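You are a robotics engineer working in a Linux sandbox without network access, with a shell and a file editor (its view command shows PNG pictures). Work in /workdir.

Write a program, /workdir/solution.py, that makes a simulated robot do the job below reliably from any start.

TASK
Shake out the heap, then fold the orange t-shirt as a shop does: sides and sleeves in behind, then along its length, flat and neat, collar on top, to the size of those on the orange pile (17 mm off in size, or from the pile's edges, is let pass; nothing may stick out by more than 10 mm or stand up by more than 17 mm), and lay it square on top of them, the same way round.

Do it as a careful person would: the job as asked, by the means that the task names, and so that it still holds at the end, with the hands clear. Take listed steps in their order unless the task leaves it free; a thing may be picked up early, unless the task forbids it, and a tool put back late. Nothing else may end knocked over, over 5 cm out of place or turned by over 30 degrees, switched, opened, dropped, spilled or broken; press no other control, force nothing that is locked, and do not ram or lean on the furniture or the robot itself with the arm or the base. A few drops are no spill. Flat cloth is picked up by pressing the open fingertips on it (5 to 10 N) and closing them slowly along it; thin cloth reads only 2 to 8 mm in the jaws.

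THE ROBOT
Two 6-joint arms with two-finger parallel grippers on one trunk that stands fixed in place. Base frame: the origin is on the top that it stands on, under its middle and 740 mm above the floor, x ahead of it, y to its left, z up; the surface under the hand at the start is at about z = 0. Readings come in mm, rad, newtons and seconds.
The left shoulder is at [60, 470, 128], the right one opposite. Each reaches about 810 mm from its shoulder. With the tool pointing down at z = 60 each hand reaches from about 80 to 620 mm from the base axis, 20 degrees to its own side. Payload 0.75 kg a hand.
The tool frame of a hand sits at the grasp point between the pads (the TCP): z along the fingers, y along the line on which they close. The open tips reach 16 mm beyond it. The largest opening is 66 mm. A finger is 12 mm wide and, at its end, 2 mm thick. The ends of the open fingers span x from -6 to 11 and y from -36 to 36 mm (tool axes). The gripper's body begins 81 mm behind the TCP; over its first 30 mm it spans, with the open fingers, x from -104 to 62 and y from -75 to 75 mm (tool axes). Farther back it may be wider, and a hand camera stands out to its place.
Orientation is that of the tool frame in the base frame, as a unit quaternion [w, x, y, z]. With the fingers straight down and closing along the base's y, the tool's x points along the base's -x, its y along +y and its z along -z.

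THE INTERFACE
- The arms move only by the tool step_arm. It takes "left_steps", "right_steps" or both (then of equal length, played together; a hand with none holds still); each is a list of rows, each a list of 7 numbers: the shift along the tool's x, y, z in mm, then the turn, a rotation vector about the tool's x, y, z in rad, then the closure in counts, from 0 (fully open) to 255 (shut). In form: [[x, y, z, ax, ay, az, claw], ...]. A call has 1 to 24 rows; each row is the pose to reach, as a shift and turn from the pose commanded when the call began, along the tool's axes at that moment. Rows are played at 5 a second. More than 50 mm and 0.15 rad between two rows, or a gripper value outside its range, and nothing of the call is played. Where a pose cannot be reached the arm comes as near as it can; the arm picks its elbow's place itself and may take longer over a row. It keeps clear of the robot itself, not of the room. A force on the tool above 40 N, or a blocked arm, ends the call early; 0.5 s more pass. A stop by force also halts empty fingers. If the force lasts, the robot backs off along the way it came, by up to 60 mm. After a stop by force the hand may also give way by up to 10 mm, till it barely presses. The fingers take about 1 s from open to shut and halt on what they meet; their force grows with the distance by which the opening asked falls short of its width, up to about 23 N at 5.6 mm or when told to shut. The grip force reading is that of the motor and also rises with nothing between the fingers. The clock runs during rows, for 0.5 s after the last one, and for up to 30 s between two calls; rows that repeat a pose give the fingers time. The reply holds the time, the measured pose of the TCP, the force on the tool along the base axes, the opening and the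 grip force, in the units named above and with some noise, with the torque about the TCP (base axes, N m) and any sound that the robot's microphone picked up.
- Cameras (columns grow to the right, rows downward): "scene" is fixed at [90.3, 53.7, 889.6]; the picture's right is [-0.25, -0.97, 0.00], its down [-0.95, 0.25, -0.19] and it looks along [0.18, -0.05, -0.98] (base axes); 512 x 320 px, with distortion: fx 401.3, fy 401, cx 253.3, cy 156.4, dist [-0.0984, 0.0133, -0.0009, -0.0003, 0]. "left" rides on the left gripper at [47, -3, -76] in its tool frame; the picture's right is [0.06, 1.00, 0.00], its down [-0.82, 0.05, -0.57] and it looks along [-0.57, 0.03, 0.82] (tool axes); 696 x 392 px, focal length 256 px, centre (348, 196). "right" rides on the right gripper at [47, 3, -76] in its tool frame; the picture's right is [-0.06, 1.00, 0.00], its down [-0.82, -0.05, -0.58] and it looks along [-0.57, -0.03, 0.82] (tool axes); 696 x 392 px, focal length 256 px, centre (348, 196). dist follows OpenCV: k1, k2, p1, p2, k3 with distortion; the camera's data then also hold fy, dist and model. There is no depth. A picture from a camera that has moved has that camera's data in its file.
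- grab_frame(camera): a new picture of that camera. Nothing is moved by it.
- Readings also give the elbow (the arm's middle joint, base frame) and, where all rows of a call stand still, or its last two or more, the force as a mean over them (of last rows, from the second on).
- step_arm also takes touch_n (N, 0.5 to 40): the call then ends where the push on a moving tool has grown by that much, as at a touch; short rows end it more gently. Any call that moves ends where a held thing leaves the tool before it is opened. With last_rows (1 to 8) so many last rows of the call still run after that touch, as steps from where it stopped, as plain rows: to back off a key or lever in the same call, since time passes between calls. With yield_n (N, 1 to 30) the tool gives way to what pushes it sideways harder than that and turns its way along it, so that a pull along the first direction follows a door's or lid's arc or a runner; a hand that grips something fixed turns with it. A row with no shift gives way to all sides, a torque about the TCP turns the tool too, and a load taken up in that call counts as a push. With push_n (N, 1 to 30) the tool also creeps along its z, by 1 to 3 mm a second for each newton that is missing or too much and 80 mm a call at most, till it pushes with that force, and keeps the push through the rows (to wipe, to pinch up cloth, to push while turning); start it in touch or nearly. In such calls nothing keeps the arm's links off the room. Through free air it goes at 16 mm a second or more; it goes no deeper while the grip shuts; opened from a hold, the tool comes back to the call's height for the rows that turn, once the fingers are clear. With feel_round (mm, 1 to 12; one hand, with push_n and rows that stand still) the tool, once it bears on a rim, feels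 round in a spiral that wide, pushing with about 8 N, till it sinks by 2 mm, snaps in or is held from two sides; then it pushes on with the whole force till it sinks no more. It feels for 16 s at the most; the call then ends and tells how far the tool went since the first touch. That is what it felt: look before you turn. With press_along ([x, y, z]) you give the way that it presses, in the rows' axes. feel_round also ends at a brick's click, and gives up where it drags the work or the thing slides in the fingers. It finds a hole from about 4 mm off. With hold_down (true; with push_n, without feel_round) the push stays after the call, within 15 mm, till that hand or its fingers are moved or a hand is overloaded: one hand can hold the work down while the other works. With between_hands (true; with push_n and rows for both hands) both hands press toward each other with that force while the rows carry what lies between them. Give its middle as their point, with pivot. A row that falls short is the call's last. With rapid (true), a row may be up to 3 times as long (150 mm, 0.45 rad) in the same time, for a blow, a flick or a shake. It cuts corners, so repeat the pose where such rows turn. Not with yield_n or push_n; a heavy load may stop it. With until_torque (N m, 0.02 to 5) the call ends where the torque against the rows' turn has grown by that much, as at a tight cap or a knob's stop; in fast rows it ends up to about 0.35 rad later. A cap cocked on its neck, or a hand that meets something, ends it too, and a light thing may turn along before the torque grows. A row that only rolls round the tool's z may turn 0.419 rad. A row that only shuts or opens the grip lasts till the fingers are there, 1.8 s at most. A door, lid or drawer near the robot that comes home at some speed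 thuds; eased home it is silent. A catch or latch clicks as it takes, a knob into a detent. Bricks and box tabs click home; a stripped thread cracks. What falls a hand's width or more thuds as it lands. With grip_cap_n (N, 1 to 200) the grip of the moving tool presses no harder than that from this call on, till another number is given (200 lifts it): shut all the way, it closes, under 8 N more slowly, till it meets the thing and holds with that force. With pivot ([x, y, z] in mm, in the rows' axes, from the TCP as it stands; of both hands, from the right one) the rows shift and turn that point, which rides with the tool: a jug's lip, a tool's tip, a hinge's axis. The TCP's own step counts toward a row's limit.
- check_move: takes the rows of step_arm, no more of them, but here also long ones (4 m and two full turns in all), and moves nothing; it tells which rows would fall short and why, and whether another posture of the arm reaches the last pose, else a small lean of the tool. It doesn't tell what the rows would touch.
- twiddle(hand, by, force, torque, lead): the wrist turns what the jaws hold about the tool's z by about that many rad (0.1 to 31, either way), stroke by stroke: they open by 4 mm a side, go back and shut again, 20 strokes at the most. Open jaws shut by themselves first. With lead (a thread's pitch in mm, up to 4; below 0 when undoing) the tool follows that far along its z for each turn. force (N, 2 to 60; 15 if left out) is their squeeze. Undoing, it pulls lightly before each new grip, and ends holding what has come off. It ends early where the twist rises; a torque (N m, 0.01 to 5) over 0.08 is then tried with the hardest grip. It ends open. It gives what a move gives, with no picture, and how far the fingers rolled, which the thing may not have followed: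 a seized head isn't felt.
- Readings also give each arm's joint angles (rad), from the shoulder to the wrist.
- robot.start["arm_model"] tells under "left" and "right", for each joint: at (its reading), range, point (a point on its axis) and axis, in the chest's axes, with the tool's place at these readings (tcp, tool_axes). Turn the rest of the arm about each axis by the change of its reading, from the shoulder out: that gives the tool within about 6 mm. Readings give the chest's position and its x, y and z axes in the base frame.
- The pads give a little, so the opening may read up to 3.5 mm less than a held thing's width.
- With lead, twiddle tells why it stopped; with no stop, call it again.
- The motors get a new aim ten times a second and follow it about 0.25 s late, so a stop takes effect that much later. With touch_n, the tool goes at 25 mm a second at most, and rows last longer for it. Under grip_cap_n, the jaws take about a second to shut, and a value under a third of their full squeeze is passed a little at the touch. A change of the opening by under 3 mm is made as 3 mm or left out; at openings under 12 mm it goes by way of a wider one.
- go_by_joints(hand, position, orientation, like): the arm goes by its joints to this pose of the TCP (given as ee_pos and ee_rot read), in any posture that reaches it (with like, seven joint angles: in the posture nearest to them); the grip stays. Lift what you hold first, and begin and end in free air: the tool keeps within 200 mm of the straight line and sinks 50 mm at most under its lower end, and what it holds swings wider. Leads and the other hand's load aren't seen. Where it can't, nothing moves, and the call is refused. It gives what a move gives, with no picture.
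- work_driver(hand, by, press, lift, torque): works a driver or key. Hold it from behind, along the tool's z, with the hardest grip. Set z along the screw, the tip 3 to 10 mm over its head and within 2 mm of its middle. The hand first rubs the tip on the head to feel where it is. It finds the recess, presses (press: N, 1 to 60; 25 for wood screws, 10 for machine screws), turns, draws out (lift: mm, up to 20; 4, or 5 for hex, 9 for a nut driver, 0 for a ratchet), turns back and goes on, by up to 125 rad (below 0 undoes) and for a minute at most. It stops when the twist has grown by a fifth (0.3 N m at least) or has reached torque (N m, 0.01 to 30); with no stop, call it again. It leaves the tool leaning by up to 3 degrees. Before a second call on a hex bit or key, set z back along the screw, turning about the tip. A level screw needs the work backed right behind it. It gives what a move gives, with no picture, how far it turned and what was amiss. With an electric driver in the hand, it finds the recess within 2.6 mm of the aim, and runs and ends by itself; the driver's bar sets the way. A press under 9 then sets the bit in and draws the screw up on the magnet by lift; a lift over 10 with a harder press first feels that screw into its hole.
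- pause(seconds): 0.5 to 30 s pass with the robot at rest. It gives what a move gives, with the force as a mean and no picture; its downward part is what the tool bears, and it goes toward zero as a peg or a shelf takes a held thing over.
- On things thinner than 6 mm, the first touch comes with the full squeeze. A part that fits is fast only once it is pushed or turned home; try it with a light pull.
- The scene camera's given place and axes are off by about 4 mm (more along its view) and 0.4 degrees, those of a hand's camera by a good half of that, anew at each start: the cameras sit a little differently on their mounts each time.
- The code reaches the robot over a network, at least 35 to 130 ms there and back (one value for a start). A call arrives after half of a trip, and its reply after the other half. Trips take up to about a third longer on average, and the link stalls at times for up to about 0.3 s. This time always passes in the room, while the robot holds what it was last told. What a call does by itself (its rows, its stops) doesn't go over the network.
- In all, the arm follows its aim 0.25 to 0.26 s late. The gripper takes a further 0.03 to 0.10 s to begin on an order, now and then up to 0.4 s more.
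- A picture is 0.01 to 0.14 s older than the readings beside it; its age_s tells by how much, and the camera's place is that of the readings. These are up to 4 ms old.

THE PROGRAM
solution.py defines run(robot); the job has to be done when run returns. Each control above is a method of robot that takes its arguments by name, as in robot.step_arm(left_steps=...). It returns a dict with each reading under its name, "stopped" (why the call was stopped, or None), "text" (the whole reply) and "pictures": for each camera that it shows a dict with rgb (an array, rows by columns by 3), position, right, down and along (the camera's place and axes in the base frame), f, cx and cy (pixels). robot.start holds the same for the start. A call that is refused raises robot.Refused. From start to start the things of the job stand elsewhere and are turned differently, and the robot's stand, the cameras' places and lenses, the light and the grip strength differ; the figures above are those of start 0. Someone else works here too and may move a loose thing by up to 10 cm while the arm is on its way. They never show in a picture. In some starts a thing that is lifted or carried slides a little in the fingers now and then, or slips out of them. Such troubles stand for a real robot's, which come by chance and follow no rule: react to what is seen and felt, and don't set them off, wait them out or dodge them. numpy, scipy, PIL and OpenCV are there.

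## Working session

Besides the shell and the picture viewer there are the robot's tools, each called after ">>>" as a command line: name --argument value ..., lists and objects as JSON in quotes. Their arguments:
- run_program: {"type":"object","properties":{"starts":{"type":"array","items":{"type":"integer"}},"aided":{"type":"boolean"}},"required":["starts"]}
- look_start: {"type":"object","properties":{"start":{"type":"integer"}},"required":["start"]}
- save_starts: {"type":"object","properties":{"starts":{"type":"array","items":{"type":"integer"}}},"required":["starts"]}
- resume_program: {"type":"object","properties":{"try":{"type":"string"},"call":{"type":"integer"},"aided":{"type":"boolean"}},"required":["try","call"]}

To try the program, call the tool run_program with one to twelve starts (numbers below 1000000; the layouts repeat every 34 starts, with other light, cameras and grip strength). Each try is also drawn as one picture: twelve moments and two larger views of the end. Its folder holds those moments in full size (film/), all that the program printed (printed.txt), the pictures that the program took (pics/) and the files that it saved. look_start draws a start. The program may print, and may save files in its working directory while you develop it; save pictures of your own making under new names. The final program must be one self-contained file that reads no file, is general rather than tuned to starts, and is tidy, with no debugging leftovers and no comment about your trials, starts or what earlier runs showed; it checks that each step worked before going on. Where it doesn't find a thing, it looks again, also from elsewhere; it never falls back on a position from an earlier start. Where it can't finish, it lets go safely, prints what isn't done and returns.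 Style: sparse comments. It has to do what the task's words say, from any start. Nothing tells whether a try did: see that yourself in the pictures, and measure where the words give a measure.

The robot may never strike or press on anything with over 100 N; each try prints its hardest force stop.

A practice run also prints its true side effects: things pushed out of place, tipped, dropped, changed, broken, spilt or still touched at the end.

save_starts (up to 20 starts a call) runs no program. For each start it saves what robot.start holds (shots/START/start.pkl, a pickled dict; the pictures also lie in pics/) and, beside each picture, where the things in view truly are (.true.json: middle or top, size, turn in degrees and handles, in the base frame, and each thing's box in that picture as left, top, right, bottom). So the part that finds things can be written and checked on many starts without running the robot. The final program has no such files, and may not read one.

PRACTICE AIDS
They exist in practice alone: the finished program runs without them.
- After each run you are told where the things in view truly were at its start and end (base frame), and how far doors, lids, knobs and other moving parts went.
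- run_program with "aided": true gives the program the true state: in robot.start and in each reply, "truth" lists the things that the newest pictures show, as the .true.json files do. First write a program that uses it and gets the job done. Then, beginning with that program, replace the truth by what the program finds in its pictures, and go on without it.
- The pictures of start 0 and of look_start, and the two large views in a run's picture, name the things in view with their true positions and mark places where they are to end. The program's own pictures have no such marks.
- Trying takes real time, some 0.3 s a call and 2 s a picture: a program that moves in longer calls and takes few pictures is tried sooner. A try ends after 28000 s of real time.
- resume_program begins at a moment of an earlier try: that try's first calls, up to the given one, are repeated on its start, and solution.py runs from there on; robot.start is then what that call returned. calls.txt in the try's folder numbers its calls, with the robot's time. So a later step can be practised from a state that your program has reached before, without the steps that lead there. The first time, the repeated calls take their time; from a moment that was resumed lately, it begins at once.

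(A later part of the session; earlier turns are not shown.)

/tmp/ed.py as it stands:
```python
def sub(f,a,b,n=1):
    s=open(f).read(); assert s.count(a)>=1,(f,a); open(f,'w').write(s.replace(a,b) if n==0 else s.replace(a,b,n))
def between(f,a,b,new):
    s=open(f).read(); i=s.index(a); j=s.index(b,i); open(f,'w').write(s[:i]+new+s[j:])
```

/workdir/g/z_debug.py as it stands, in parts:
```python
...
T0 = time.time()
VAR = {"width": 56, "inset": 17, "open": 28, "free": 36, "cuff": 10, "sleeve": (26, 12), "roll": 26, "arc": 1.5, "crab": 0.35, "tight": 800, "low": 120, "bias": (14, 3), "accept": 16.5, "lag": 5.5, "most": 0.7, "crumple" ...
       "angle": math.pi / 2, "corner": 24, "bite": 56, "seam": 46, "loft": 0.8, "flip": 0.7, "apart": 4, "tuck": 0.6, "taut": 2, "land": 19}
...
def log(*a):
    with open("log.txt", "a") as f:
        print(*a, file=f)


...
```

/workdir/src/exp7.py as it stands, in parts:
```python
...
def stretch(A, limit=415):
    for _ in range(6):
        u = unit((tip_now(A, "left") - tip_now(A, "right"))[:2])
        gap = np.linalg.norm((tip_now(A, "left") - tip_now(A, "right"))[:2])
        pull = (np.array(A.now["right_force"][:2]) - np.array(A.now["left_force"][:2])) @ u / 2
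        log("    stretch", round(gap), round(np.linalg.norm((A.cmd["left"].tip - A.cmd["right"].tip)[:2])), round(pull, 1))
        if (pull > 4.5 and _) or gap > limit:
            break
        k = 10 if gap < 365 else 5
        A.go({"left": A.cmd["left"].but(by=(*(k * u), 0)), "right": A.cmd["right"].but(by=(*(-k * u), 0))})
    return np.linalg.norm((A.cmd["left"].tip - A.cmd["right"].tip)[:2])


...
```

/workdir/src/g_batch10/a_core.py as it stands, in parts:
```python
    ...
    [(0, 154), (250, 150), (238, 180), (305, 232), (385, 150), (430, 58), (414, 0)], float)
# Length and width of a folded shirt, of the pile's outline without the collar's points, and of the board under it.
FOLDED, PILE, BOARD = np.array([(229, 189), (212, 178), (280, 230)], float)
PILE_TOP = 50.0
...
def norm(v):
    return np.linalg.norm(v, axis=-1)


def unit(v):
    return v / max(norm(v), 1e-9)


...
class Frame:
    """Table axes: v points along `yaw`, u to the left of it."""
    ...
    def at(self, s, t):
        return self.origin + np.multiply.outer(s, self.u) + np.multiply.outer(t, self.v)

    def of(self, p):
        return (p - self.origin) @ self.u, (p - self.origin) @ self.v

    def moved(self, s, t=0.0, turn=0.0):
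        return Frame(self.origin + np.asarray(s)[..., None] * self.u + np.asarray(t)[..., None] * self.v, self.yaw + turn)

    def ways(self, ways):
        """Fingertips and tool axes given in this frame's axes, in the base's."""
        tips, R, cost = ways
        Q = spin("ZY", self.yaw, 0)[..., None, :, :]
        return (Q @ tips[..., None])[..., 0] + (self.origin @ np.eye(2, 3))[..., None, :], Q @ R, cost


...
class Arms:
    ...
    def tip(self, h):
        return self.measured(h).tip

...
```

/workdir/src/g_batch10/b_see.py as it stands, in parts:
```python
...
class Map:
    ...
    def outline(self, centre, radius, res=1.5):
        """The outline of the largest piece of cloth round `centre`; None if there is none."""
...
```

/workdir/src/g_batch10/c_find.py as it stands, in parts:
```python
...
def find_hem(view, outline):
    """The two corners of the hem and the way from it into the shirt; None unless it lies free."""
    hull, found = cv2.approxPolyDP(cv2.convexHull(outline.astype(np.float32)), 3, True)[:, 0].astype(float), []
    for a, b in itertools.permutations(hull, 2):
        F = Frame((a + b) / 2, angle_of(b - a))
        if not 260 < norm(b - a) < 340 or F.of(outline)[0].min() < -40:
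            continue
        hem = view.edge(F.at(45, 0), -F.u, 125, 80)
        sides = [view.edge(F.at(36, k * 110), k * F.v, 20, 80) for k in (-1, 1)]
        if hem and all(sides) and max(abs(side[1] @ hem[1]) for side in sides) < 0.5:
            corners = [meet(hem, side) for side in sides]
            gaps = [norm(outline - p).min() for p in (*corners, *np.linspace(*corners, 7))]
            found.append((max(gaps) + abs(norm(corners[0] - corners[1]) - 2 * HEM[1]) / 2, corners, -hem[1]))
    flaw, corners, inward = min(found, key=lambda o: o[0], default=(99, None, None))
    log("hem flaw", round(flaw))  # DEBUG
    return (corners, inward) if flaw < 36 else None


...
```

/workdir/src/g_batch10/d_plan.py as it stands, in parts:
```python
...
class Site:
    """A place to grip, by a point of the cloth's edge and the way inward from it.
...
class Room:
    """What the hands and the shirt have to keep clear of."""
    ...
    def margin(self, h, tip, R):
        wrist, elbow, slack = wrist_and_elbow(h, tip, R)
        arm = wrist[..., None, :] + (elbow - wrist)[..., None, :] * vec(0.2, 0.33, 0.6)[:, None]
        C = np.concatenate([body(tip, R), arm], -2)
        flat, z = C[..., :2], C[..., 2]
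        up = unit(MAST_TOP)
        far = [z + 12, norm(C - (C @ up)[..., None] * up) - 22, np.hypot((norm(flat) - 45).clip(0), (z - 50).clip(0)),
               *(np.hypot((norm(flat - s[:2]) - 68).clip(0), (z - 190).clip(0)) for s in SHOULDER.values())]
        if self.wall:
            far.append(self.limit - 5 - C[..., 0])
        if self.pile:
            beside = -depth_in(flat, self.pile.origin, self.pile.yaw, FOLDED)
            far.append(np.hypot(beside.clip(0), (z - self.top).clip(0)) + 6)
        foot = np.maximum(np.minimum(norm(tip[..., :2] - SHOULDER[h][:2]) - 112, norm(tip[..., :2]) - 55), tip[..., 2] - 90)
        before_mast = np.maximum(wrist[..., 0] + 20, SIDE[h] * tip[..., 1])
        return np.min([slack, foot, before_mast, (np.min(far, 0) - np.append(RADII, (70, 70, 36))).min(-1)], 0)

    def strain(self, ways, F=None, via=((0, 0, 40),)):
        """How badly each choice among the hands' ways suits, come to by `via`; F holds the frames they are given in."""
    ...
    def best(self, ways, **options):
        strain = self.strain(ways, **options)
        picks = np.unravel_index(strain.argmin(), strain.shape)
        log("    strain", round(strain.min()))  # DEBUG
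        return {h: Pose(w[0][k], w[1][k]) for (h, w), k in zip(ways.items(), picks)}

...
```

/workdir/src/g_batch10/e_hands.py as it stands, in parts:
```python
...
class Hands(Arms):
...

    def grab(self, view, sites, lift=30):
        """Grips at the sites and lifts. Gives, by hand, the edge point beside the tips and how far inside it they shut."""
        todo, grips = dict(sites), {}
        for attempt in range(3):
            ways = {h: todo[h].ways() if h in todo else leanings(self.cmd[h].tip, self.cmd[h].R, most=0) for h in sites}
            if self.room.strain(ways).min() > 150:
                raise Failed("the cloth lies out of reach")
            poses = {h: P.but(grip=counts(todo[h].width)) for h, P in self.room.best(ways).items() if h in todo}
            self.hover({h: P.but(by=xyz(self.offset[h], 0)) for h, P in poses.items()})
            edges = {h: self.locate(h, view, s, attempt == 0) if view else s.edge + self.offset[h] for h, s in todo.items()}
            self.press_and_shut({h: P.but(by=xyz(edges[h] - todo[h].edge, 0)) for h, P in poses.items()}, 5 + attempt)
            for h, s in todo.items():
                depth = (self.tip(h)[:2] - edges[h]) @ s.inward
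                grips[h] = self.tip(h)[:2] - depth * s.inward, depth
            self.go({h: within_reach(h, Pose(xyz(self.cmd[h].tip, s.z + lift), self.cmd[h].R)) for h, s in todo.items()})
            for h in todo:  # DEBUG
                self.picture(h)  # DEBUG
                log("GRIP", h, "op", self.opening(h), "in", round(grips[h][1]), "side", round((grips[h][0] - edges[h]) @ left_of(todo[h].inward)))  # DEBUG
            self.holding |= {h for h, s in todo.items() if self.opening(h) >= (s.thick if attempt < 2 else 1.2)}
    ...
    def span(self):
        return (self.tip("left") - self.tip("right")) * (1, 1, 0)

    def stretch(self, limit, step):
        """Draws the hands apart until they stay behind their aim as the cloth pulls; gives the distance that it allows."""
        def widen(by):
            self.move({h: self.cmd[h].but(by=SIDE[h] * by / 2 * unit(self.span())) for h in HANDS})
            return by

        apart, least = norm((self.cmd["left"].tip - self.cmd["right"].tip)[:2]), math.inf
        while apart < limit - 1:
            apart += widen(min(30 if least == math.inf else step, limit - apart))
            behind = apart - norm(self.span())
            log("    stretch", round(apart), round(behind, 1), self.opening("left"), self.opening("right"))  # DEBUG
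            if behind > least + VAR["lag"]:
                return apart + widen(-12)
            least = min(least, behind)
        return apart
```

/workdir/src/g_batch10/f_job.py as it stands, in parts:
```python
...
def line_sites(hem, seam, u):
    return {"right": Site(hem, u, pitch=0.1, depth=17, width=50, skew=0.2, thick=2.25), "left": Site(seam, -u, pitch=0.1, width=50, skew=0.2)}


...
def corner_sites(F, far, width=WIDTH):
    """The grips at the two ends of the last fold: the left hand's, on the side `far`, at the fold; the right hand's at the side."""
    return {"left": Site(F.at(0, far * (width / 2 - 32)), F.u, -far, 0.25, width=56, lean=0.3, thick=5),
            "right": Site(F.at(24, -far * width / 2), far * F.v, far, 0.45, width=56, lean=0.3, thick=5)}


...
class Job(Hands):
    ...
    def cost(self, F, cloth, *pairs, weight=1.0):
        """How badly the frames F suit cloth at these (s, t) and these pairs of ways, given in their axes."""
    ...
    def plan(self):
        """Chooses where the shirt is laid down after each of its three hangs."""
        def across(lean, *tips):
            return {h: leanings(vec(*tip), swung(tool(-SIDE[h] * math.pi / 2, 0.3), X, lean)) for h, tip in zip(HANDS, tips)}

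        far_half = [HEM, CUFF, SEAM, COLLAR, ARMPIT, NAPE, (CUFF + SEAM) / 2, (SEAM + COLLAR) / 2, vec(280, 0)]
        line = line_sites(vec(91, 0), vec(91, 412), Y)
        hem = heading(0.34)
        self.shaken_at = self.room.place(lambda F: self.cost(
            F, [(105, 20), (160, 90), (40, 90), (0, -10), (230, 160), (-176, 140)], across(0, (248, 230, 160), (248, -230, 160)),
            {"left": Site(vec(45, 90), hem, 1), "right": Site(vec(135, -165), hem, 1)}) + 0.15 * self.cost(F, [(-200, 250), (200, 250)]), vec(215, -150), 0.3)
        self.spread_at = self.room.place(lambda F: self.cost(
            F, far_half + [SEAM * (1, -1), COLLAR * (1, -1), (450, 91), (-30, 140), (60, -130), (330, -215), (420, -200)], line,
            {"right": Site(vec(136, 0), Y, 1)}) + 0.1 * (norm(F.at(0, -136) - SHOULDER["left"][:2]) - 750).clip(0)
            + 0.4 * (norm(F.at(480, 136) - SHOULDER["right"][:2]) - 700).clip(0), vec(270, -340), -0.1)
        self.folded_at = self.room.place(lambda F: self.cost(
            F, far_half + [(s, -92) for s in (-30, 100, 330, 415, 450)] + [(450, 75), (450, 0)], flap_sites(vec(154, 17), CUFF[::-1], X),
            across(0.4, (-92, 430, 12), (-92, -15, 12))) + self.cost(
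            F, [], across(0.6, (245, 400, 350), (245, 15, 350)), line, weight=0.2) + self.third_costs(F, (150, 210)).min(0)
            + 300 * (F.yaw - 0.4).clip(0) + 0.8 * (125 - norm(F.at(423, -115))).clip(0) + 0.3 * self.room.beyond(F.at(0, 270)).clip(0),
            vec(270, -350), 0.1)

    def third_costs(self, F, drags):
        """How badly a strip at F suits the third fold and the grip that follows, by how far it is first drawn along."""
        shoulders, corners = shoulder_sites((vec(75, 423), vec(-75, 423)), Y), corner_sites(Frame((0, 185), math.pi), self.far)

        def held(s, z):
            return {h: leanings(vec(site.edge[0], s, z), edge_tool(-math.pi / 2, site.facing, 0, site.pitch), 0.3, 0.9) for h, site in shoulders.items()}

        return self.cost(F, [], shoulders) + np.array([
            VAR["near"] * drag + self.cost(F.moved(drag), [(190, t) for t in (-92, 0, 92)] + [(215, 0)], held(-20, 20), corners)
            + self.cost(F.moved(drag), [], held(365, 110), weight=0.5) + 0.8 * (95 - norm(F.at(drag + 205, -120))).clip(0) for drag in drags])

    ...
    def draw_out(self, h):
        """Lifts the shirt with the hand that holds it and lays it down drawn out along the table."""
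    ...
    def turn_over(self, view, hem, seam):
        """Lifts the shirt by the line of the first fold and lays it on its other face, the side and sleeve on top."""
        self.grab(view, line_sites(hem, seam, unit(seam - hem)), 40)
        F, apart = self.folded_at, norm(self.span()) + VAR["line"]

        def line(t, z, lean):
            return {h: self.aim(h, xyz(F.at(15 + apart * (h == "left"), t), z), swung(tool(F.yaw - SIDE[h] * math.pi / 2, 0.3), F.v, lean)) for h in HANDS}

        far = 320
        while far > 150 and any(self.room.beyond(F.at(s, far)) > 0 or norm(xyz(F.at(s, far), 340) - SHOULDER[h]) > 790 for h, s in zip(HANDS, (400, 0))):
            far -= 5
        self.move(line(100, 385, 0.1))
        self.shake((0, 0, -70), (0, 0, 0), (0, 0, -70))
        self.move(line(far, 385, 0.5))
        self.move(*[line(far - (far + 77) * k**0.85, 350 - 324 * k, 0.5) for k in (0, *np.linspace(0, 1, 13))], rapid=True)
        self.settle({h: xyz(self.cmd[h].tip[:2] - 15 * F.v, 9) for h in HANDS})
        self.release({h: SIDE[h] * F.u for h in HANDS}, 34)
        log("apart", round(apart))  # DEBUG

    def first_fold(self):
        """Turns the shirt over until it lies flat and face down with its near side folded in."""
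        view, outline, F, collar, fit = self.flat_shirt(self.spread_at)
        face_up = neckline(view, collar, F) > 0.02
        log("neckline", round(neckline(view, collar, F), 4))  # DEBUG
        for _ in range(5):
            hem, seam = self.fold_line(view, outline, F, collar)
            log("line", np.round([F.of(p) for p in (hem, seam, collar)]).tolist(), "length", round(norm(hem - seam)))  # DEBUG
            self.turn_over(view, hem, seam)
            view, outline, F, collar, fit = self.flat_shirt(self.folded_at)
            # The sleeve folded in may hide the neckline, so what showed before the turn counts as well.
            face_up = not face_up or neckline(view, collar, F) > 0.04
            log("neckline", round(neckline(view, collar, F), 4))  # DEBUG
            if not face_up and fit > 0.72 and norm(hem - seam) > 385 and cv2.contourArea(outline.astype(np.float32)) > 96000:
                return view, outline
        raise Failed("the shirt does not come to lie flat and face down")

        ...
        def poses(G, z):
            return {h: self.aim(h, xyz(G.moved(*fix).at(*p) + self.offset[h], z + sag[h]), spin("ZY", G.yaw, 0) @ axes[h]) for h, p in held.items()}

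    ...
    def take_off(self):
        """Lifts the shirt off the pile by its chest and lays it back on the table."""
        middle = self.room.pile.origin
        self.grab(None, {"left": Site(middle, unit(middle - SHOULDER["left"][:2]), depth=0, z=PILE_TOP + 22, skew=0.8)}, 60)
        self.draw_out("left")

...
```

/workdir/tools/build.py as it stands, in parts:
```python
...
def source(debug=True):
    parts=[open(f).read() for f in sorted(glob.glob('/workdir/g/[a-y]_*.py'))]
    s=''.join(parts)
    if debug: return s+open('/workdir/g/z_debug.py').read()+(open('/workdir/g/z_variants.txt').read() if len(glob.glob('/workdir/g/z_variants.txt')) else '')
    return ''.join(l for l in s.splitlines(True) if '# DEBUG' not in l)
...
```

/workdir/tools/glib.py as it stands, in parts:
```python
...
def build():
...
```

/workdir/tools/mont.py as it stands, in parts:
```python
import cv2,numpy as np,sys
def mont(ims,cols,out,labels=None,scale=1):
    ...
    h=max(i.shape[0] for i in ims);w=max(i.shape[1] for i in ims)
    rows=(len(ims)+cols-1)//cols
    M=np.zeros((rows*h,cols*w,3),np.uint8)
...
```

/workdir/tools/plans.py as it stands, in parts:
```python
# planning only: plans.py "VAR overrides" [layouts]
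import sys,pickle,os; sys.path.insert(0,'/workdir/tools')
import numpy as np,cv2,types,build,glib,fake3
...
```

```bash
cd /workdir && cat > /tmp/e1.py <<'E'
import sys; sys.path.insert(0,'/workdir/tools')
from ed import *
J='/workdir/g/f_job.py'; H='/workdir/g/e_hands.py'
sub(J,'''        self.grab(view, line_sites(hem, seam, unit(seam - hem)), 40)
        F, apart = self.folded_at, norm(self.span()) + VAR["line"]
''','''        u = unit(seam - hem)
        grips = self.grab(view, line_sites(hem, seam, u), 40)
        # A slack line leaves wrinkles, so it is drawn out to its full length.
        cloth = min(norm(seam - hem) + 25, FOLD_LINE) - sum(depth for _, depth in grips.values())
        F, apart = self.folded_at, max(norm(self.span()), cloth + (self.offset["left"] - self.offset["right"]) @ u + VAR["line"])
''')
sub('/workdir/g/z_debug.py','"line": 0,','"line": 10,')
sub('/workdir/g/z_debug.py','"lag": 5.5','"lag": 2.7')
sub('/workdir/g/a_core.py','# Length and width of a folded shirt','FOLD_LINE = 410.0\n# Length and width of a folded shirt')
sub(H,'return apart + widen(-12)','return apart + widen(-16)')
sub('/workdir/g/c_find.py','flaw < 36','flaw < 20.5')
sub('/workdir/g/d_plan.py','[..., None] * up) - 22,','[..., None] * up) - 32,')
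sub(J,'self.third_costs(F, (150, 210)).min(0)','self.third_costs(F.moved(0, -6, 0.1), (150, 210)).min(0)')
sub(J,'''        for _ in range(5):
            hem, seam''','''        for _ in range(6):
            hem, seam''')
sub(J,'''            if not face_up and fit > 0.72 and norm(hem - seam) > 385 and cv2.contourArea(outline.astype(np.float32)) > 96000:
''','''            smooth = fit > 0.72 and cv2.contourArea(outline.astype(np.float32)) > 98000 and F.of(outline)[1].max() > 205
            log("sleeve", round(F.of(outline)[1].max()))  # DEBUG
            if smooth and not face_up and norm(hem - seam) > 385:
''')
between(J,'        """Lifts the shirt off the pile by its chest','        self.draw_out("left")','''        """Lifts the shirt off the pile by a side and lays it back on the table."""
        pile = self.room.pile
        along = pile.v * np.sign(pile.v[0])
        sites = [Site(pile.at(s, 0), along, depth=0, width=58, z=PILE_TOP + 22, skew=0.4) for s in (-48, 48)]
        self.grab(None, {"left": min(sites, key=lambda s: self.room.strain({"left": s.ways()}).min())}, 60, 8)
''')
sub(H,'def grab(self, view, sites, lift=30):','def grab(self, view, sites, lift=30, force=5):')
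sub(H,'for h, P in poses.items()}, 5 + attempt)','for h, P in poses.items()}, force + attempt)')
E
cat tools/ed.py; python3 /tmp/e1.py && sed -n '/def take_off/,/def put_down/p' g/f_job.py && cat > /tmp/sl.py <<'E'
import sys; sys.path.insert(0,'/workdir/tools')
import glib,re,numpy as np
E
(OMP_NUM_THREADS=1 timeout 500 python3 tools/plans.py "replan=1" 2>&1 | tail -40)
```

```text
def sub(f,a,b,n=1):
    s=open(f).read(); assert s.count(a)>=1,(f,a); open(f,'w').write(s.replace(a,b) if n==0 else s.replace(a,b,n))
def between(f,a,b,new):
    s=open(f).read(); i=s.index(a); j=s.index(b,i); open(f,'w').write(s[:i]+new+s[j:])
    def take_off(self):
        """Lifts the shirt off the pile by a side and lays it back on the table."""
        pile = self.room.pile
        along = pile.v * np.sign(pile.v[0])
        sites = [Site(pile.at(s, 0), along, depth=0, width=58, z=PILE_TOP + 22, skew=0.4) for s in (-48, 48)]
        self.grab(None, {"left": min(sites, key=lambda s: self.room.strain({"left": s.ways()}).min())}, 60, 8)
        self.draw_out("left")

    def put_down(self):
0 [ 99. 257.] [ 338. -332.] 0.10 sh 232 st 215 drag 190 last stop 0.0 0.66 tow run 50 lead 140 axle 160.0 via [60  0] cost 75 strain 20 askew 0.0 radius 85
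1 [345. 298.] [ 338. -332.] 0.10 sh 232 st 215 drag 190 last stop 0.0 0.66 tow run 50 lead 140 axle 96.0 via [-240    0] cost 148 strain 27 askew 0.0 radius 69
2 [ 20. 252.] [ 288. -318.] 0.10 sh 190 st 167 drag 170 last stop 0.0 0.66 tow run 25 lead 140 axle 160.0 via [120  60] cost 71 strain 20 askew 0.0 radius 152
3 [150. 202.] [ 402. -350.] 0.37 sh 186 st 162 drag 230 last stop 0.0 0.66 tow run 25 lead 140 axle 160.0 via [0 0] cost 73 strain 10 askew 0.01 radius 65
4 [ -7. 217.] [ 270. -300.] 0.10 sh 182 st 152 drag 150 last stop 10.0 0.66 tow run 200 lead 60 axle 160.0 via [  0 -60] cost 52 strain 0 askew 0.0 radius 42
5 [341. 236.] [ 334. -400.] 0.16 sh 196 st 176 drag 250 last stop 0.0 0.66 tow run 75 lead 140 axle 160.0 via [  0 -60] cost 72 strain 13 askew 0.0 radius 71
6 [314. 333.] [ 288. -300.] 0.10 sh 198 st 169 drag 150 last stop 20.0 0.66 tow run 25 lead 140 axle 96.0 via [-120  -60] cost 127 strain 34 askew 0.0 radius 88
7 [315. 154.] [ 334. -418.] 0.23 sh 174 st 148 drag 230 last stop 0.0 0.66 tow run 50 lead 140 axle 160.0 via [-60 -60] cost 114 strain 10 askew 0.0 radius 42
8 [-40. 235.] [ 270. -300.] 0.10 sh 182 st 152 drag 150 last stop 20.0 0.66 tow run 125 lead 140 axle 160.0 via [  60 -120] cost 60 strain 10 askew 0.0 radius 104
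9 [ 78. 217.] [ 352. -336.] 0.17 sh 216 st 200 drag 190 last stop 0.0 0.66 tow run 25 lead 140 axle 160.0 via [60  0] cost 68 strain 10 askew 0.0 radius 120
10 [120. 252.] [ 338. -332.] 0.10 sh 232 st 215 drag 190 last stop 0.0 0.66 tow run 50 lead 140 axle 160.0 via [60  0] cost 77 strain 20 askew 0.0 radius 80
11 [181. 209.] [ 402. -350.] 0.37 sh 186 st 162 drag 230 last stop 0.0 0.66 tow run 50 lead 140 axle 160.0 via [  0 -60] cost 95 strain 20 askew 0.0 radius 45
12 [321. 254.] [ 338. -332.] 0.10 sh 232 st 215 drag 190 last stop 0.0 0.66 tow run 75 lead 140 axle 160.0 via [-240    0] cost 111 strain 23 askew 0.0 radius 26
13 [324. 267.] [ 338. -332.] 0.10 sh 232 st 215 drag 190 last stop 0.0 0.66 tow run 75 lead 140 axle 160.0 via [-240    0] cost 104 strain 20 askew 0.0 radius 26
14 [190. 245.] [ 338. -350.] 0.10 sh 228 st 214 drag 210 last stop 0.0 0.66 tow run 50 lead 140 axle 160.0 via [   0 -120] cost 76 strain 20 askew 0.0 radius 75
15 [252. 191.] [ 334. -400.] 0.16 sh 196 st 176 drag 250 last stop 0.0 0.66 tow run 50 lead 140 axle 160.0 via [  60 -120] cost 109 strain 10 askew 0.0 radius 44
16 [ 89. 270.] [ 388. -264.] 0.24 sh 246 st 226 drag 170 last stop 0.0 0.66 tow run 75 lead 140 axle 160.0 via [  60 -120] cost 69 strain 26 askew 0.0 radius 86
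17 [164. 238.] [ 338. -332.] 0.10 sh 232 st 215 drag 190 last stop 0.0 0.66 tow run 50 lead 140 axle 160.0 via [120 -60] cost 112 strain 27 askew 0.0 radius 55
18 [ -3. 210.] [ 270. -300.] 0.10 sh 182 st 152 drag 150 last stop 0.0 0.66 tow run 75 lead 140 axle 160.0 via [  60 -180] cost 58 strain 10 askew 0.0 radius 114
19 [  6. 219.] [ 288. -300.] 0.10 sh 198 st 169 drag 150 last stop 0.0 0.66 tow run 75 lead 140 axle 160.0 via [  60 -180] cost 54 strain 10 askew 0.0 radius 79
20 [351. 309.] [ 338. -332.] 0.10 sh 232 st 215 drag 190 last stop 20.0 0.66 tow run 75 lead 140 axle 160.0 via [-240 -120] cost 108 strain 33 askew 0.0 radius 19
21 [309. 376.] [ 306. -300.] 0.03 sh 242 st 217 drag 170 last stop 110.0 0.66 tow run 125 lead 140 axle 160.0 via [ 60 -60] cost 88 strain 20 askew 0.0 radius 41
22 [331. 136.] [ 338. -432.] 0.23 sh 181 st 147 drag 250 last stop 0.0 0.66 tow run 25 lead 140 axle 160.0 via [-120   60] cost 118 strain 10 askew 0.0 radius 43
23 [-40. 250.] [ 270. -300.] 0.10 sh 182 st 152 drag 150 last stop 20.0 0.66 tow run 50 lead 140 axle 160.0 via [120   0] cost 61 strain 10 askew 0.0 radius 190
24 [-96. 222.] [ 238. -300.] 0.10 sh 156 st 121 drag 150 last stop 140.0 0.0 tow run 200 lead 60 axle 160.0 via [0 0] cost 36 strain 8 askew 0.0 radius 39
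25 [-85. 200.] [ 252. -300.] 0.10 sh 167 st 134 drag 150 last stop 70.0 0.0 tow run 200 lead 140 axle 160.0 via [  0 -60] cost 51 strain 0 askew 0.0 radius 55
26 [ 33. 202.] [ 338. -332.] 0.10 sh 232 st 215 drag 190 last stop 0.0 0.66 tow run 75 lead 140 axle 160.0 via [  60 -120] cost 67 strain 10 askew 0.0 radius 98
27 [-70. 235.] [ 252. -300.] 0.10 sh 167 st 134 drag 150 last stop 40.0 0.5 tow run 125 lead 140 axle 160.0 via [240 120] cost 63 strain 10 askew 0.0 radius 39
28 [351. 392.] [ 306. -300.] 0.03 sh 242 st 217 drag 170 last stop 110.0 0.66 tow run 25 lead 140 axle 160.0 via [-240    0] cost 96 strain 31 askew 0.0 radius 25
29 [ 46. 238.] [ 302. -350.] 0.10 sh 192 st 176 drag 190 last stop 0.0 0.66 tow run 25 lead 140 axle 160.0 via [60  0] cost 59 strain 12 askew 0.0 radius 153
30 [327. 384.] [ 306. -300.] 0.03 sh 242 st 217 drag 170 last stop 90.0 0.66 tow run 75 lead 140 axle 96.0 via [-120 -120] cost 134 strain 28 askew 0.0 radius 67
31 [199. 219.] [ 402. -350.] 0.37 sh 186 st 162 drag 230 last stop 0.0 0.66 tow run 75 lead 60 axle 160.0 via [0 0] cost 77 strain 10 askew 0.0 radius 36
32 [351. 156.] [ 352. -418.] 0.23 sh 191 st 166 drag 230 last stop 0.0 0.66 tow run 25 lead 140 axle 160.0 via [-180   60] cost 129 strain 14 askew 0.01 radius 54
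33 [-23. 249.] [ 288. -300.] 0.10 sh 198 st 169 drag 150 last stop 0.0 0.66 tow run 50 lead 140 axle 160.0 via [ 120 -120] cost 56 strain 20 askew 0.0 radius 151
```

```bash
cd /workdir && cat tools/plans.py; grep -h "place" runs/035_start671/log.txt runs/035_start673/log.txt runs/035_start654/log.txt runs/035_start664/log.txt runs/035_start678/log.txt | head -20
```

```text
# planning only: plans.py "VAR overrides" [layouts]
import sys,pickle,os; sys.path.insert(0,'/workdir/tools')
import numpy as np,cv2,types,build,glib,fake3
from mont import mont
def one(a):
    n,var=a;os.makedirs(f'/tmp/fk/{n}',exist_ok=True);os.chdir(f'/tmp/fk/{n}');open('log.txt','w').close()
    S=types.ModuleType('S');exec(compile(build.source(),'all','exec'),S.__dict__);S.VAR.update(var)
    f=fake3.Fake(n,S);f.cloth=[];j=S.Job(f);S.JOB[:]=j,0;p=f.pile
    if p.origin[1]<0: j.mirror();p=S.Frame(p.origin*(1,-1),-p.yaw)
    j.room.pile,j.room.limit,j.room.wall=p.moved(0,-4),f.limit,f.wall;j.scene=S.Picture(j.picture('scene'))
    c=f'/tmp/fk/{n}/plan.pkl'
    if os.path.exists(c) and not var.get('replan'): j.spread_at,j.folded_at=(S.Frame(*x) for x in pickle.load(open(c,'rb')))
    else: j.plan();pickle.dump([(F.origin,F.yaw) for F in (j.spread_at,j.folded_at)],open(c,'wb'))
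    F=j.folded_at;drags=np.arange(110,271,20);drag=drags[j.third_costs(S.Frame(F.origin[None],S.vec(F.yaw)),drags).argmin()]
    G=F.moved(drag+183,0,np.pi);home=j.place(228);stop=j.last_stop(home);j.plan_tow(G,stop)
    fake3.plot(S,f,n)
    return f"{n} {p.origin.round()} {F.origin.round()} {F.yaw:.2f} sh {S.norm(F.at(405,-75)):.0f} st {S.norm(F.at(drag+205,-90)):.0f} drag {drag} "+' '.join(l.strip() for l in open('log.txt') if l.startswith(('last','tow')))
if __name__=='__main__':
    from multiprocessing import Pool
    var=eval('dict('+sys.argv[1]+')');ns=[int(a) for a in sys.argv[2:]] or list(range(34))
    with Pool(2) as p:
        for r in p.imap(one,[(n,var) for n in ns]): print(r)
    mont([cv2.imread(f'/tmp/fk/{n}/plan.png') for n in ns],6,'/workdir/view/a.png',['']*len(ns))
    place [ 115. -150.] 0.3 cost 8
    place [ 252. -340.] -0.1 cost 10
    place [ 252. -300.] 0.1 cost 88
    place [ 115. -150.] 0.3 cost 8
    place [ 252. -340.] -0.1 cost 10
    place [ 252. -300.] 0.1 cost 88
    place [ 115. -150.] 0.3 cost 8
    place [ 252. -340.] -0.1 cost 10
    place [ 252. -300.] 0.1 cost 88
    place [ 115. -150.] 0.3 cost 8
    place [ 206. -340.] -0.23 cost 14
    place [ 252. -300.] 0.1 cost 88
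    place [ 115. -150.] 0.3 cost 8
    place [ 270. -358.] -0.1 cost 14
    place [ 270. -300.] 0.1 cost 93
    place [ 115. -150.] 0.3 cost 8
    place [ 270. -358.] -0.1 cost 14
    place [ 270. -300.] 0.1 cost 93
    place [ 115. -150.] 0.3 cost 8
    place [ 238. -340.] -0.23 cost 15
```

```bash
cd /workdir && cat > /tmp/t1.py <<'E'
import sys,os,types; sys.path.insert(0,'/workdir/tools')
import numpy as np,build
os.chdir('/tmp')
S=types.ModuleType('S');exec(compile(build.source(),'all','exec'),S.__dict__)
r=S.Room();r.limit=700;r.pile=S.Frame((-85,200),-1.45)
for o,yaw in (((176,104),3.12),((179,100),3.16),((160,80),3.2),((190,104),3.12),((176,60),3.12),((150,104),3.12)):
    F=S.Frame(o,yaw)
    for far in (-1,):
        sites=S.corner_sites(F,far,186);ways={h:s.ways() for h,s in sites.items()}
        P=r.best(ways)
        print(o,round(r.strain(ways).min()),{h:(p.tip.round().tolist(),p.R[:,2].round(2).tolist(),[round(float(r.margin(h,p.tip+(0,0,z),p.R))) for z in (0,30,60)]) for h,p in P.items()})
E
python3 /tmp/t1.py; sed -n 60,222p g/a_core.py
```

```text
(176, 104) 31 {'left': ([237.0, 85.0, 8.0], [-0.2, -0.29, -0.94], [77, 87, 95]), 'right': ([100.0, 85.0, 8.0], [0.25, 0.32, -0.91], [-1, 4, 9])}
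(179, 100) 28 {'left': ([240.0, 83.0, 8.0], [-0.19, -0.29, -0.94], [82, 94, 103]), 'right': ([104.0, 75.0, 8.0], [0.28, 0.3, -0.91], [-1, 3, 7])}
(160, 80) 79 {'left': ([222.0, 66.0, 8.0], [-0.18, -0.3, -0.94], [82, 112, 124]), 'right': ([86.0, 52.0, 8.0], [0.16, 0.73, -0.67], [-14, -13, -12])}
(190, 104) 16 {'left': ([251.0, 85.0, 8.0], [-0.2, -0.29, -0.94], [73, 82, 91]), 'right': ([114.0, 85.0, 8.0], [0.25, 0.32, -0.91], [10, 15, 20])}
(176, 60) 39 {'left': ([237.0, 41.0, 8.0], [-0.2, -0.29, -0.94], [82, 104, 112]), 'right': ([100.0, 44.0, 8.0], [0.15, 0.52, -0.84], [-3, 3, 8])}
(150, 104) 92 {'left': ([211.0, 85.0, 8.0], [-0.2, -0.29, -0.94], [82, 95, 105]), 'right': ([74.0, 88.0, 8.0], [0.21, 0.35, -0.91], [-16, -13, -10])}

def heading(a):
    return np.stack([np.cos(a), np.sin(a)], -1)


def angle_of(v):
    return np.arctan2(v[..., 1], v[..., 0])


def left_of(u):
    return np.stack([-u[..., 1], u[..., 0]], -1)


def turned(v, angle):
    return math.cos(angle) * v + math.sin(angle) * left_of(v)


def counts(width):
    return SHUT * (1 - width / 66)


def spin(axes, *angles):
    angles = np.stack(np.broadcast_arrays(*angles), -1)
    return Rotation.from_euler(axes, angles.reshape(-1, len(axes))).as_matrix().reshape(*angles.shape[:-1], 3, 3)


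def tool(yaw, pitch=0.0):
    """Tool axes facing `yaw`, jaws closing across it, the fingers swung forward by `pitch`."""
    return spin("ZY", yaw, -pitch) @ DOWN


def edge_tool(yaw, facing, lean, pitch=0.0):
    """Jaws closing along `yaw`, the fingers leaning that way; facing +1 faces to the right of it."""
    return spin("ZY", yaw, -lean) @ tool(-facing * math.pi / 2, pitch)


def swung(R, toward, angle):
    """The tool axes R with the fingers swung toward a level direction."""
    return Rotation.from_rotvec(angle * vec(toward[1], -toward[0], 0)).as_matrix() @ R


def turn_between(a, b):
    return Rotation.from_matrix(a.T @ b).as_rotvec()


class Frame:
    """Table axes: v points along `yaw`, u to the left of it."""

    def __init__(self, origin, yaw):
        self.origin, self.yaw = np.asarray(origin, float), yaw
        self.v = heading(yaw)
        self.u = left_of(self.v)

    def at(self, s, t):
        return self.origin + np.multiply.outer(s, self.u) + np.multiply.outer(t, self.v)

    def of(self, p):
        return (p - self.origin) @ self.u, (p - self.origin) @ self.v

    def moved(self, s, t=0.0, turn=0.0):
        return Frame(self.origin + np.asarray(s)[..., None] * self.u + np.asarray(t)[..., None] * self.v, self.yaw + turn)

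    def ways(self, ways):
        """Fingertips and tool axes given in this frame's axes, in the base's."""
        tips, R, cost = ways
        Q = spin("ZY", self.yaw, 0)[..., None, :, :]
        return (Q @ tips[..., None])[..., 0] + (self.origin @ np.eye(2, 3))[..., None, :], Q @ R, cost


class Pose:
    """Where the fingertips are, the tool's axes and the closure."""

    def __init__(self, tip, R, grip=SHUT):
        self.tip, self.R, self.grip = np.array(tip, float), np.array(R, float), grip

    def but(self, by=(0, 0, 0), grip=None):
        return Pose(self.tip + by, self.R, self.grip if grip is None else grip)

    def toward(self, other, t):
        R = self.R @ Rotation.from_rotvec(t * turn_between(self.R, other.R)).as_matrix()
        return Pose(self.tip + t * (other.tip - self.tip), R, self.grip + t * (other.grip - self.grip))

    @property
    def tcp(self):
        return self.tip - TIP * self.R[:, 2]


class Arms:
    """Base-frame motion on top of step_arm. When mirrored, left and right swap in all that is read and sent."""

    def __init__(self, robot):
        self.robot, self.now = robot, robot.start
        self.flip, self.name = vec(1, 1, 1), {h: h for h in HANDS}
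        self.cmd = {h: self.measured(h, OPEN if self.opening(h) > 30 else SHUT) for h in HANDS}

    def mirror(self):
        m = vec(1, -1, 1)
        other = dict(zip(HANDS, HANDS[::-1]))
        self.flip, self.name = self.flip * m, {h: self.name[other[h]] for h in HANDS}
        self.cmd = {other[h]: Pose(P.tip * m, P.R * np.outer(m, m), P.grip) for h, P in self.cmd.items()}

    def read(self, h, what):
        return np.array(self.now[f"{self.name[h]}_{what}"], float)

    def measured(self, h, grip=SHUT):
        R = Rotation.from_quat(np.roll(self.read(h, "ee_rot"), -1)).as_matrix() * np.outer(self.flip, self.flip)
        return Pose(self.read(h, "ee_pos") * self.flip + TIP * R[:, 2], R, grip)

    def tip(self, h):
        return self.measured(h).tip

    def force(self, h):
        return self.read(h, "force") * self.flip

    def opening(self, h):
        return float(self.read(h, "opening"))

    def picture(self, camera):
        camera = self.name.get(camera, camera)
        cam = dict(self.robot.grab_frame(camera=camera)["pictures"][camera])
        return {**cam, **{k: np.array(cam[k], float) * self.flip for k in ("position", "right", "down", "along")}}

    def rows(self, legs, step, turn):
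        """Cuts legs ({hand: Pose}, with an optional least row count "n") into rows."""
        hands = [h for h in HANDS if any(h in leg for leg in legs)]
        at, rows = {h: self.cmd[h] for h in hands}, []
        for leg in legs:
            to = {h: leg.get(h, at[h]) for h in hands}
            n = max([leg.get("n", 1)] + [math.ceil(max(
                norm(to[h].tcp - at[h].tcp) / step, norm(turn_between(at[h].R, to[h].R)) / turn) - 1e-6) for h in hands])
            rows += [{h: at[h].toward(to[h], (k + 1) / n) for h in hands} for k in range(n)]
            at = to
        return rows

    def go(self, *legs, **options):
        """Plays the legs; False if the arms were stopped or fell short."""
        step, turn = (135, 0.4) if options.get("rapid") else (44, 0.135)
        rows = [{h: within_reach(h, P) for h, P in row.items()} for row in self.rows(legs, step, turn)]
        rows = self.rows(rows, step + 4, turn + 0.01)
        return all(self.play(rows[k:k + 24], **options) for k in range(0, len(rows), 24))

    def play(self, rows, **options):
        steps = {}
        for h in rows[0]:
            c = self.cmd[h]
            steps[self.name[h] + "_steps"] = [
                [*map(float, c.R.T @ (r[h].tcp - c.tcp) * self.flip),
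                 *map(float, turn_between(c.R, r[h].R) * self.flip * self.flip[1]), int(round(r[h].grip))] for r in rows]
        way = options.get("press_along", vec(0, 0, 1))
        if "press_along" in options:
            options["press_along"] = [float(v) for v in way * self.flip]
        self.now = self.robot.step_arm(**steps, **options)
        stopped, text = self.now["stopped"], self.now["text"]
        short = [int(k) for k in re.findall(r"out of reach[^\n]*?row (\d+)", text)]
        for h in rows[0]:
            last = rows[min(short) - 1 if short else -1][h]
            if stopped or self.name[h] + " hand out of reach" in text:
                last = self.measured(h, last.grip)
            elif "push_n" in options:
                down = last.R @ way
                last = last.but(by=down * (self.tip(h)[2] - 9 - last.tip[2]) / down[2])
            self.cmd[h] = last
        trace(self, rows, options)  # DEBUG
```

```bash
cd /workdir && sed -i 's/0.8 \* (95 - norm(F.at(drag + 205, -120))).clip(0)/1.5 * (100 - norm(F.at(drag + 205, -120))).clip(0)/' g/f_job.py && OMP_NUM_THREADS=1 python3 tools/plans.py "replan=1" 24 25 27 4 8 18 23 7 32 22; sed -i 's/1.5 \* (100 - norm(F.at(drag + 205, -120)))/1.5 * (115 - norm(F.at(drag + 205, -120)))/' g/f_job.py && OMP_NUM_THREADS=1 python3 tools/plans.py "replan=1" 24 25 27 4 8 18 23 7 32 22
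```

```text
24 [-96. 222.] [  70. -350.] -0.37 sh 156 st 153 drag 210 last stop 140.0 0.0 tow run 200 lead 60 axle 160.0 via [0 0] cost 48 strain 8 askew 0.0 radius 23
25 [-85. 200.] [ 270. -300.] 0.10 sh 182 st 152 drag 150 last stop 70.0 0.0 tow run 200 lead 140 axle 160.0 via [60  0] cost 48 strain 0 askew 0.0 radius 65
27 [-70. 235.] [ 270. -300.] 0.10 sh 182 st 152 drag 150 last stop 40.0 0.5 tow run 125 lead 140 axle 160.0 via [  60 -180] cost 60 strain 10 askew 0.0 radius 88
4 [ -7. 217.] [ 270. -300.] 0.10 sh 182 st 152 drag 150 last stop 10.0 0.66 tow run 200 lead 60 axle 160.0 via [  0 -60] cost 52 strain 0 askew 0.0 radius 42
8 [-40. 235.] [ 270. -300.] 0.10 sh 182 st 152 drag 150 last stop 20.0 0.66 tow run 125 lead 140 axle 160.0 via [  60 -120] cost 60 strain 10 askew 0.0 radius 104
18 [ -3. 210.] [ 270. -300.] 0.10 sh 182 st 152 drag 150 last stop 0.0 0.66 tow run 75 lead 140 axle 160.0 via [  60 -180] cost 58 strain 10 askew 0.0 radius 114
23 [-40. 250.] [ 270. -300.] 0.10 sh 182 st 152 drag 150 last stop 20.0 0.66 tow run 50 lead 140 axle 160.0 via [120   0] cost 61 strain 10 askew 0.0 radius 190
7 [315. 154.] [ 334. -418.] 0.23 sh 174 st 148 drag 230 last stop 0.0 0.66 tow run 50 lead 140 axle 160.0 via [-60 -60] cost 114 strain 10 askew 0.0 radius 42
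32 [351. 156.] [ 352. -418.] 0.23 sh 191 st 166 drag 230 last stop 0.0 0.66 tow run 25 lead 140 axle 160.0 via [-180   60] cost 129 strain 14 askew 0.01 radius 54
22 [331. 136.] [ 338. -432.] 0.23 sh 181 st 147 drag 250 last stop 0.0 0.66 tow run 25 lead 140 axle 160.0 via [-120   60] cost 118 strain 10 askew 0.0 radius 43
24 [-96. 222.] [ 270. -468.] 0.43 sh 135 st 92 drag 250 last stop 140.0 0.0 tow run 200 lead 60 axle 160.0 via [0 0] cost 52 strain 8 askew 0.0 radius 36
25 [-85. 200.] [ 234. -300.] 0.03 sh 179 st 151 drag 170 last stop 70.0 0.0 tow run 200 lead 140 axle 160.0 via [60  0] cost 52 strain 0 askew 0.0 radius 51
27 [-70. 235.] [ 270. -300.] 0.10 sh 182 st 152 drag 150 last stop 40.0 0.5 tow run 125 lead 140 axle 160.0 via [  60 -180] cost 60 strain 10 askew 0.0 radius 88
4 [ -7. 217.] [ 288. -300.] 0.10 sh 198 st 169 drag 150 last stop 10.0 0.66 tow run 200 lead 60 axle 160.0 via [  0 -60] cost 50 strain 0 askew 0.0 radius 46
8 [-40. 235.] [ 270. -300.] 0.10 sh 182 st 152 drag 150 last stop 20.0 0.66 tow run 125 lead 140 axle 160.0 via [  60 -120] cost 60 strain 10 askew 0.0 radius 104
18 [ -3. 210.] [ 270. -300.] 0.10 sh 182 st 152 drag 150 last stop 0.0 0.66 tow run 75 lead 140 axle 160.0 via [  60 -180] cost 58 strain 10 askew 0.0 radius 114
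23 [-40. 250.] [ 270. -300.] 0.10 sh 182 st 152 drag 150 last stop 20.0 0.66 tow run 50 lead 140 axle 160.0 via [120   0] cost 61 strain 10 askew 0.0 radius 190
7 [315. 154.] [ 334. -436.] 0.23 sh 179 st 143 drag 250 last stop 0.0 0.66 tow run 50 lead 140 axle 160.0 via [-60 -60] cost 113 strain 10 askew 0.0 radius 42
32 [351. 156.] [ 352. -418.] 0.23 sh 191 st 166 drag 230 last stop 0.0 0.66 tow run 25 lead 140 axle 160.0 via [-180   60] cost 129 strain 14 askew 0.01 radius 54
22 [331. 136.] [ 338. -432.] 0.23 sh 181 st 147 drag 250 last stop 0.0 0.66 tow run 25 lead 140 axle 160.0 via [-120   60] cost 118 strain 10 askew 0.0 radius 43
```

```bash
cd /workdir && sed -i 's/1.5 \* (115 - norm(F.at(drag + 205, -120)))/1.1 * (98 - norm(F.at(drag + 205, -120)))/' g/f_job.py && OMP_NUM_THREADS=1 python3 tools/plans.py "replan=1" 24 25 27 4 | cut -c1-100; grep -h -A3 "place" runs/031_start602/log.txt | head; grep -h "^size\|^room\|^over" runs/031_start602/log.txt runs/03[0-5]_start{568,636,534,500}/log.txt 2>/dev/null
```

```text
24 [-96. 222.] [  70. -350.] -0.37 sh 156 st 153 drag 210 last stop 140.0 0.0 tow run 200 lead 60 ax
25 [-85. 200.] [ 252. -300.] 0.10 sh 167 st 134 drag 150 last stop 70.0 0.0 tow run 200 lead 140 axl
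27 [-70. 235.] [ 270. -300.] 0.10 sh 182 st 152 drag 150 last stop 40.0 0.5 tow run 125 lead 140 axl
4 [ -7. 217.] [ 270. -300.] 0.10 sh 182 st 152 drag 150 last stop 10.0 0.66 tow run 200 lead 60 axle
    place [  65. -168.] 0.3 cost 15
    place [ 156. -308.] -0.23 cost 17
    place [ 234. -282.] 0.23 cost 102
    hidden [ 90. -66.]
    strain 5
[t=20.2 r=24] 20r  | r [58,-57,362] e[2,0,-6] op 66.0 F[-1,-3,-3]
room 486.0 True mirrored True
size 430 184 stray 6 4 [ 196. -278.] 0.21
size 207 191 stray 3 2 [158. -10.] -3.07
over [35. 22. -4.  7.]
```

```bash
cd /workdir && sed -i 's/1.1 \* (98 - norm(F.at(drag + 205, -120)))/1.5 * (100 - norm(F.at(drag + 205, -120)))/; s/300 \* (F.yaw - 0.4).clip(0)/300 * (abs(F.yaw - 0.17) - 0.22).clip(0)/' g/f_job.py && OMP_NUM_THREADS=1 python3 tools/plans.py "replan=1" 24 25 27 4 3 11 31 21| cut -c1-170
```

```text
24 [-96. 222.] [ 270. -468.] 0.43 sh 135 st 74 drag 270 last stop 140.0 0.0 tow run 200 lead 60 axle 160.0 via [  0 -60] cost 58 strain 8 askew 0.0 radius 38
25 [-85. 200.] [ 270. -300.] 0.10 sh 182 st 152 drag 150 last stop 70.0 0.0 tow run 200 lead 140 axle 160.0 via [60  0] cost 48 strain 0 askew 0.0 radius 65
27 [-70. 235.] [ 270. -300.] 0.10 sh 182 st 152 drag 150 last stop 40.0 0.5 tow run 125 lead 140 axle 160.0 via [  60 -180] cost 60 strain 10 askew 0.0 radius 88
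4 [ -7. 217.] [ 270. -300.] 0.10 sh 182 st 152 drag 150 last stop 10.0 0.66 tow run 200 lead 60 axle 160.0 via [  0 -60] cost 52 strain 0 askew 0.0 radius 42
3 [150. 202.] [ 402. -350.] 0.37 sh 186 st 162 drag 230 last stop 0.0 0.66 tow run 25 lead 140 axle 160.0 via [0 0] cost 73 strain 10 askew 0.01 radius 65
11 [181. 209.] [ 402. -350.] 0.37 sh 186 st 162 drag 230 last stop 0.0 0.66 tow run 50 lead 140 axle 160.0 via [  0 -60] cost 95 strain 20 askew 0.0 radius 45
31 [199. 219.] [ 402. -350.] 0.37 sh 186 st 162 drag 230 last stop 0.0 0.66 tow run 75 lead 60 axle 160.0 via [0 0] cost 77 strain 10 askew 0.0 radius 36
21 [309. 376.] [ 306. -300.] 0.03 sh 242 st 217 drag 170 last stop 110.0 0.66 tow run 125 lead 140 axle 160.0 via [ 60 -60] cost 88 strain 20 askew 0.0 radius 41
```

```bash
cd /workdir && sed -i 's/1.5 \* (100 - norm(F.at(drag + 205, -120)))/0.8 * (95 - norm(F.at(drag + 205, -120)))/' g/f_job.py && python3 - <<'E'
import sys; sys.path.insert(0,'/workdir/tools')
from ed import *
sub('/workdir/g/f_job.py','''+ 300 * (abs(F.yaw - 0.17) - 0.22).clip(0) + 0.8''','''+ 0.5 * (min(self.room.limit - 290, 270) - F.origin[:, 0]).clip(0)
            + 300 * (abs(F.yaw - 0.17) - 0.22).clip(0) + 0.8''')
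E
OMP_NUM_THREADS=1 python3 tools/plans.py "replan=1" 24 25 27 4 7 15 22 32| cut -c1-170
```

```text
24 [-96. 222.] [ 238. -300.] 0.10 sh 156 st 121 drag 150 last stop 140.0 0.0 tow run 200 lead 60 axle 160.0 via [0 0] cost 36 strain 8 askew 0.0 radius 39
25 [-85. 200.] [ 252. -300.] 0.10 sh 167 st 134 drag 150 last stop 70.0 0.0 tow run 200 lead 140 axle 160.0 via [  0 -60] cost 51 strain 0 askew 0.0 radius 55
27 [-70. 235.] [ 252. -300.] 0.10 sh 167 st 134 drag 150 last stop 40.0 0.5 tow run 125 lead 140 axle 160.0 via [240 120] cost 63 strain 10 askew 0.0 radius 39
4 [ -7. 217.] [ 270. -300.] 0.10 sh 182 st 152 drag 150 last stop 10.0 0.66 tow run 200 lead 60 axle 160.0 via [  0 -60] cost 52 strain 0 askew 0.0 radius 42
7 [315. 154.] [ 334. -418.] 0.23 sh 174 st 148 drag 230 last stop 0.0 0.66 tow run 50 lead 140 axle 160.0 via [-60 -60] cost 114 strain 10 askew 0.0 radius 42
15 [252. 191.] [ 334. -400.] 0.16 sh 196 st 176 drag 250 last stop 0.0 0.66 tow run 50 lead 140 axle 160.0 via [  60 -120] cost 109 strain 10 askew 0.0 radius 44
22 [331. 136.] [ 338. -432.] 0.23 sh 181 st 147 drag 250 last stop 0.0 0.66 tow run 25 lead 140 axle 160.0 via [-120   60] cost 118 strain 10 askew 0.0 radius 43
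32 [351. 156.] [ 352. -418.] 0.23 sh 191 st 166 drag 230 last stop 0.0 0.66 tow run 25 lead 140 axle 160.0 via [-180   60] cost 129 strain 14 askew 0.01 radius 54
```

```bash
cd /workdir && python3 - <<'E'
import sys; sys.path.insert(0,'/workdir/tools')
from ed import *
sub('/workdir/g/f_job.py','''+ 0.5 * (min(self.room.limit - 290, 270) - F.origin[:, 0]).clip(0)
            + 300''','''+ 300''')
sub('/workdir/g/f_job.py','''0.8 * (95 - norm(F.at(drag + 205, -120))).clip(0) for drag in drags])''','''shy * (98 - norm(F.at(drag + 205, -120))).clip(0) for drag in drags])''')
sub('/workdir/g/f_job.py','''        return self.cost(F, [], shoulders) + np.array([''','''        shy = np.interp(self.room.limit, (500, 530), (0.7, 1.6))
        return self.cost(F, [], shoulders) + np.array([''')
E
OMP_NUM_THREADS=1 python3 tools/plans.py "replan=1" 24 25 27 4 7 15 22 32 23 8| cut -c1-170; grep -h ^room runs/035_start67[13]/log.txt
```

```text
24 [-96. 222.] [ 238. -300.] 0.10 sh 156 st 121 drag 150 last stop 140.0 0.0 tow run 200 lead 60 axle 160.0 via [0 0] cost 36 strain 8 askew 0.0 radius 39
25 [-85. 200.] [ 252. -300.] 0.10 sh 167 st 134 drag 150 last stop 70.0 0.0 tow run 200 lead 140 axle 160.0 via [  0 -60] cost 51 strain 0 askew 0.0 radius 55
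27 [-70. 235.] [ 270. -300.] 0.10 sh 182 st 152 drag 150 last stop 40.0 0.5 tow run 125 lead 140 axle 160.0 via [  60 -180] cost 60 strain 10 askew 0.0 radius 88
4 [ -7. 217.] [ 270. -300.] 0.10 sh 182 st 152 drag 150 last stop 10.0 0.66 tow run 200 lead 60 axle 160.0 via [  0 -60] cost 52 strain 0 askew 0.0 radius 42
7 [315. 154.] [ 334. -418.] 0.23 sh 174 st 148 drag 230 last stop 0.0 0.66 tow run 50 lead 140 axle 160.0 via [-60 -60] cost 114 strain 10 askew 0.0 radius 42
15 [252. 191.] [ 334. -400.] 0.16 sh 196 st 176 drag 250 last stop 0.0 0.66 tow run 50 lead 140 axle 160.0 via [  60 -120] cost 109 strain 10 askew 0.0 radius 44
22 [331. 136.] [ 338. -432.] 0.23 sh 181 st 147 drag 250 last stop 0.0 0.66 tow run 25 lead 140 axle 160.0 via [-120   60] cost 118 strain 10 askew 0.0 radius 43
32 [351. 156.] [ 352. -418.] 0.23 sh 191 st 166 drag 230 last stop 0.0 0.66 tow run 25 lead 140 axle 160.0 via [-180   60] cost 129 strain 14 askew 0.01 radius 54
23 [-40. 250.] [ 270. -300.] 0.10 sh 182 st 152 drag 150 last stop 20.0 0.66 tow run 50 lead 140 axle 160.0 via [120   0] cost 61 strain 10 askew 0.0 radius 190
8 [-40. 235.] [ 270. -300.] 0.10 sh 182 st 152 drag 150 last stop 20.0 0.66 tow run 125 lead 140 axle 160.0 via [  60 -120] cost 60 strain 10 askew 0.0 radius 104
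room 548.0 True mirrored True
room 548.0 True mirrored True
```

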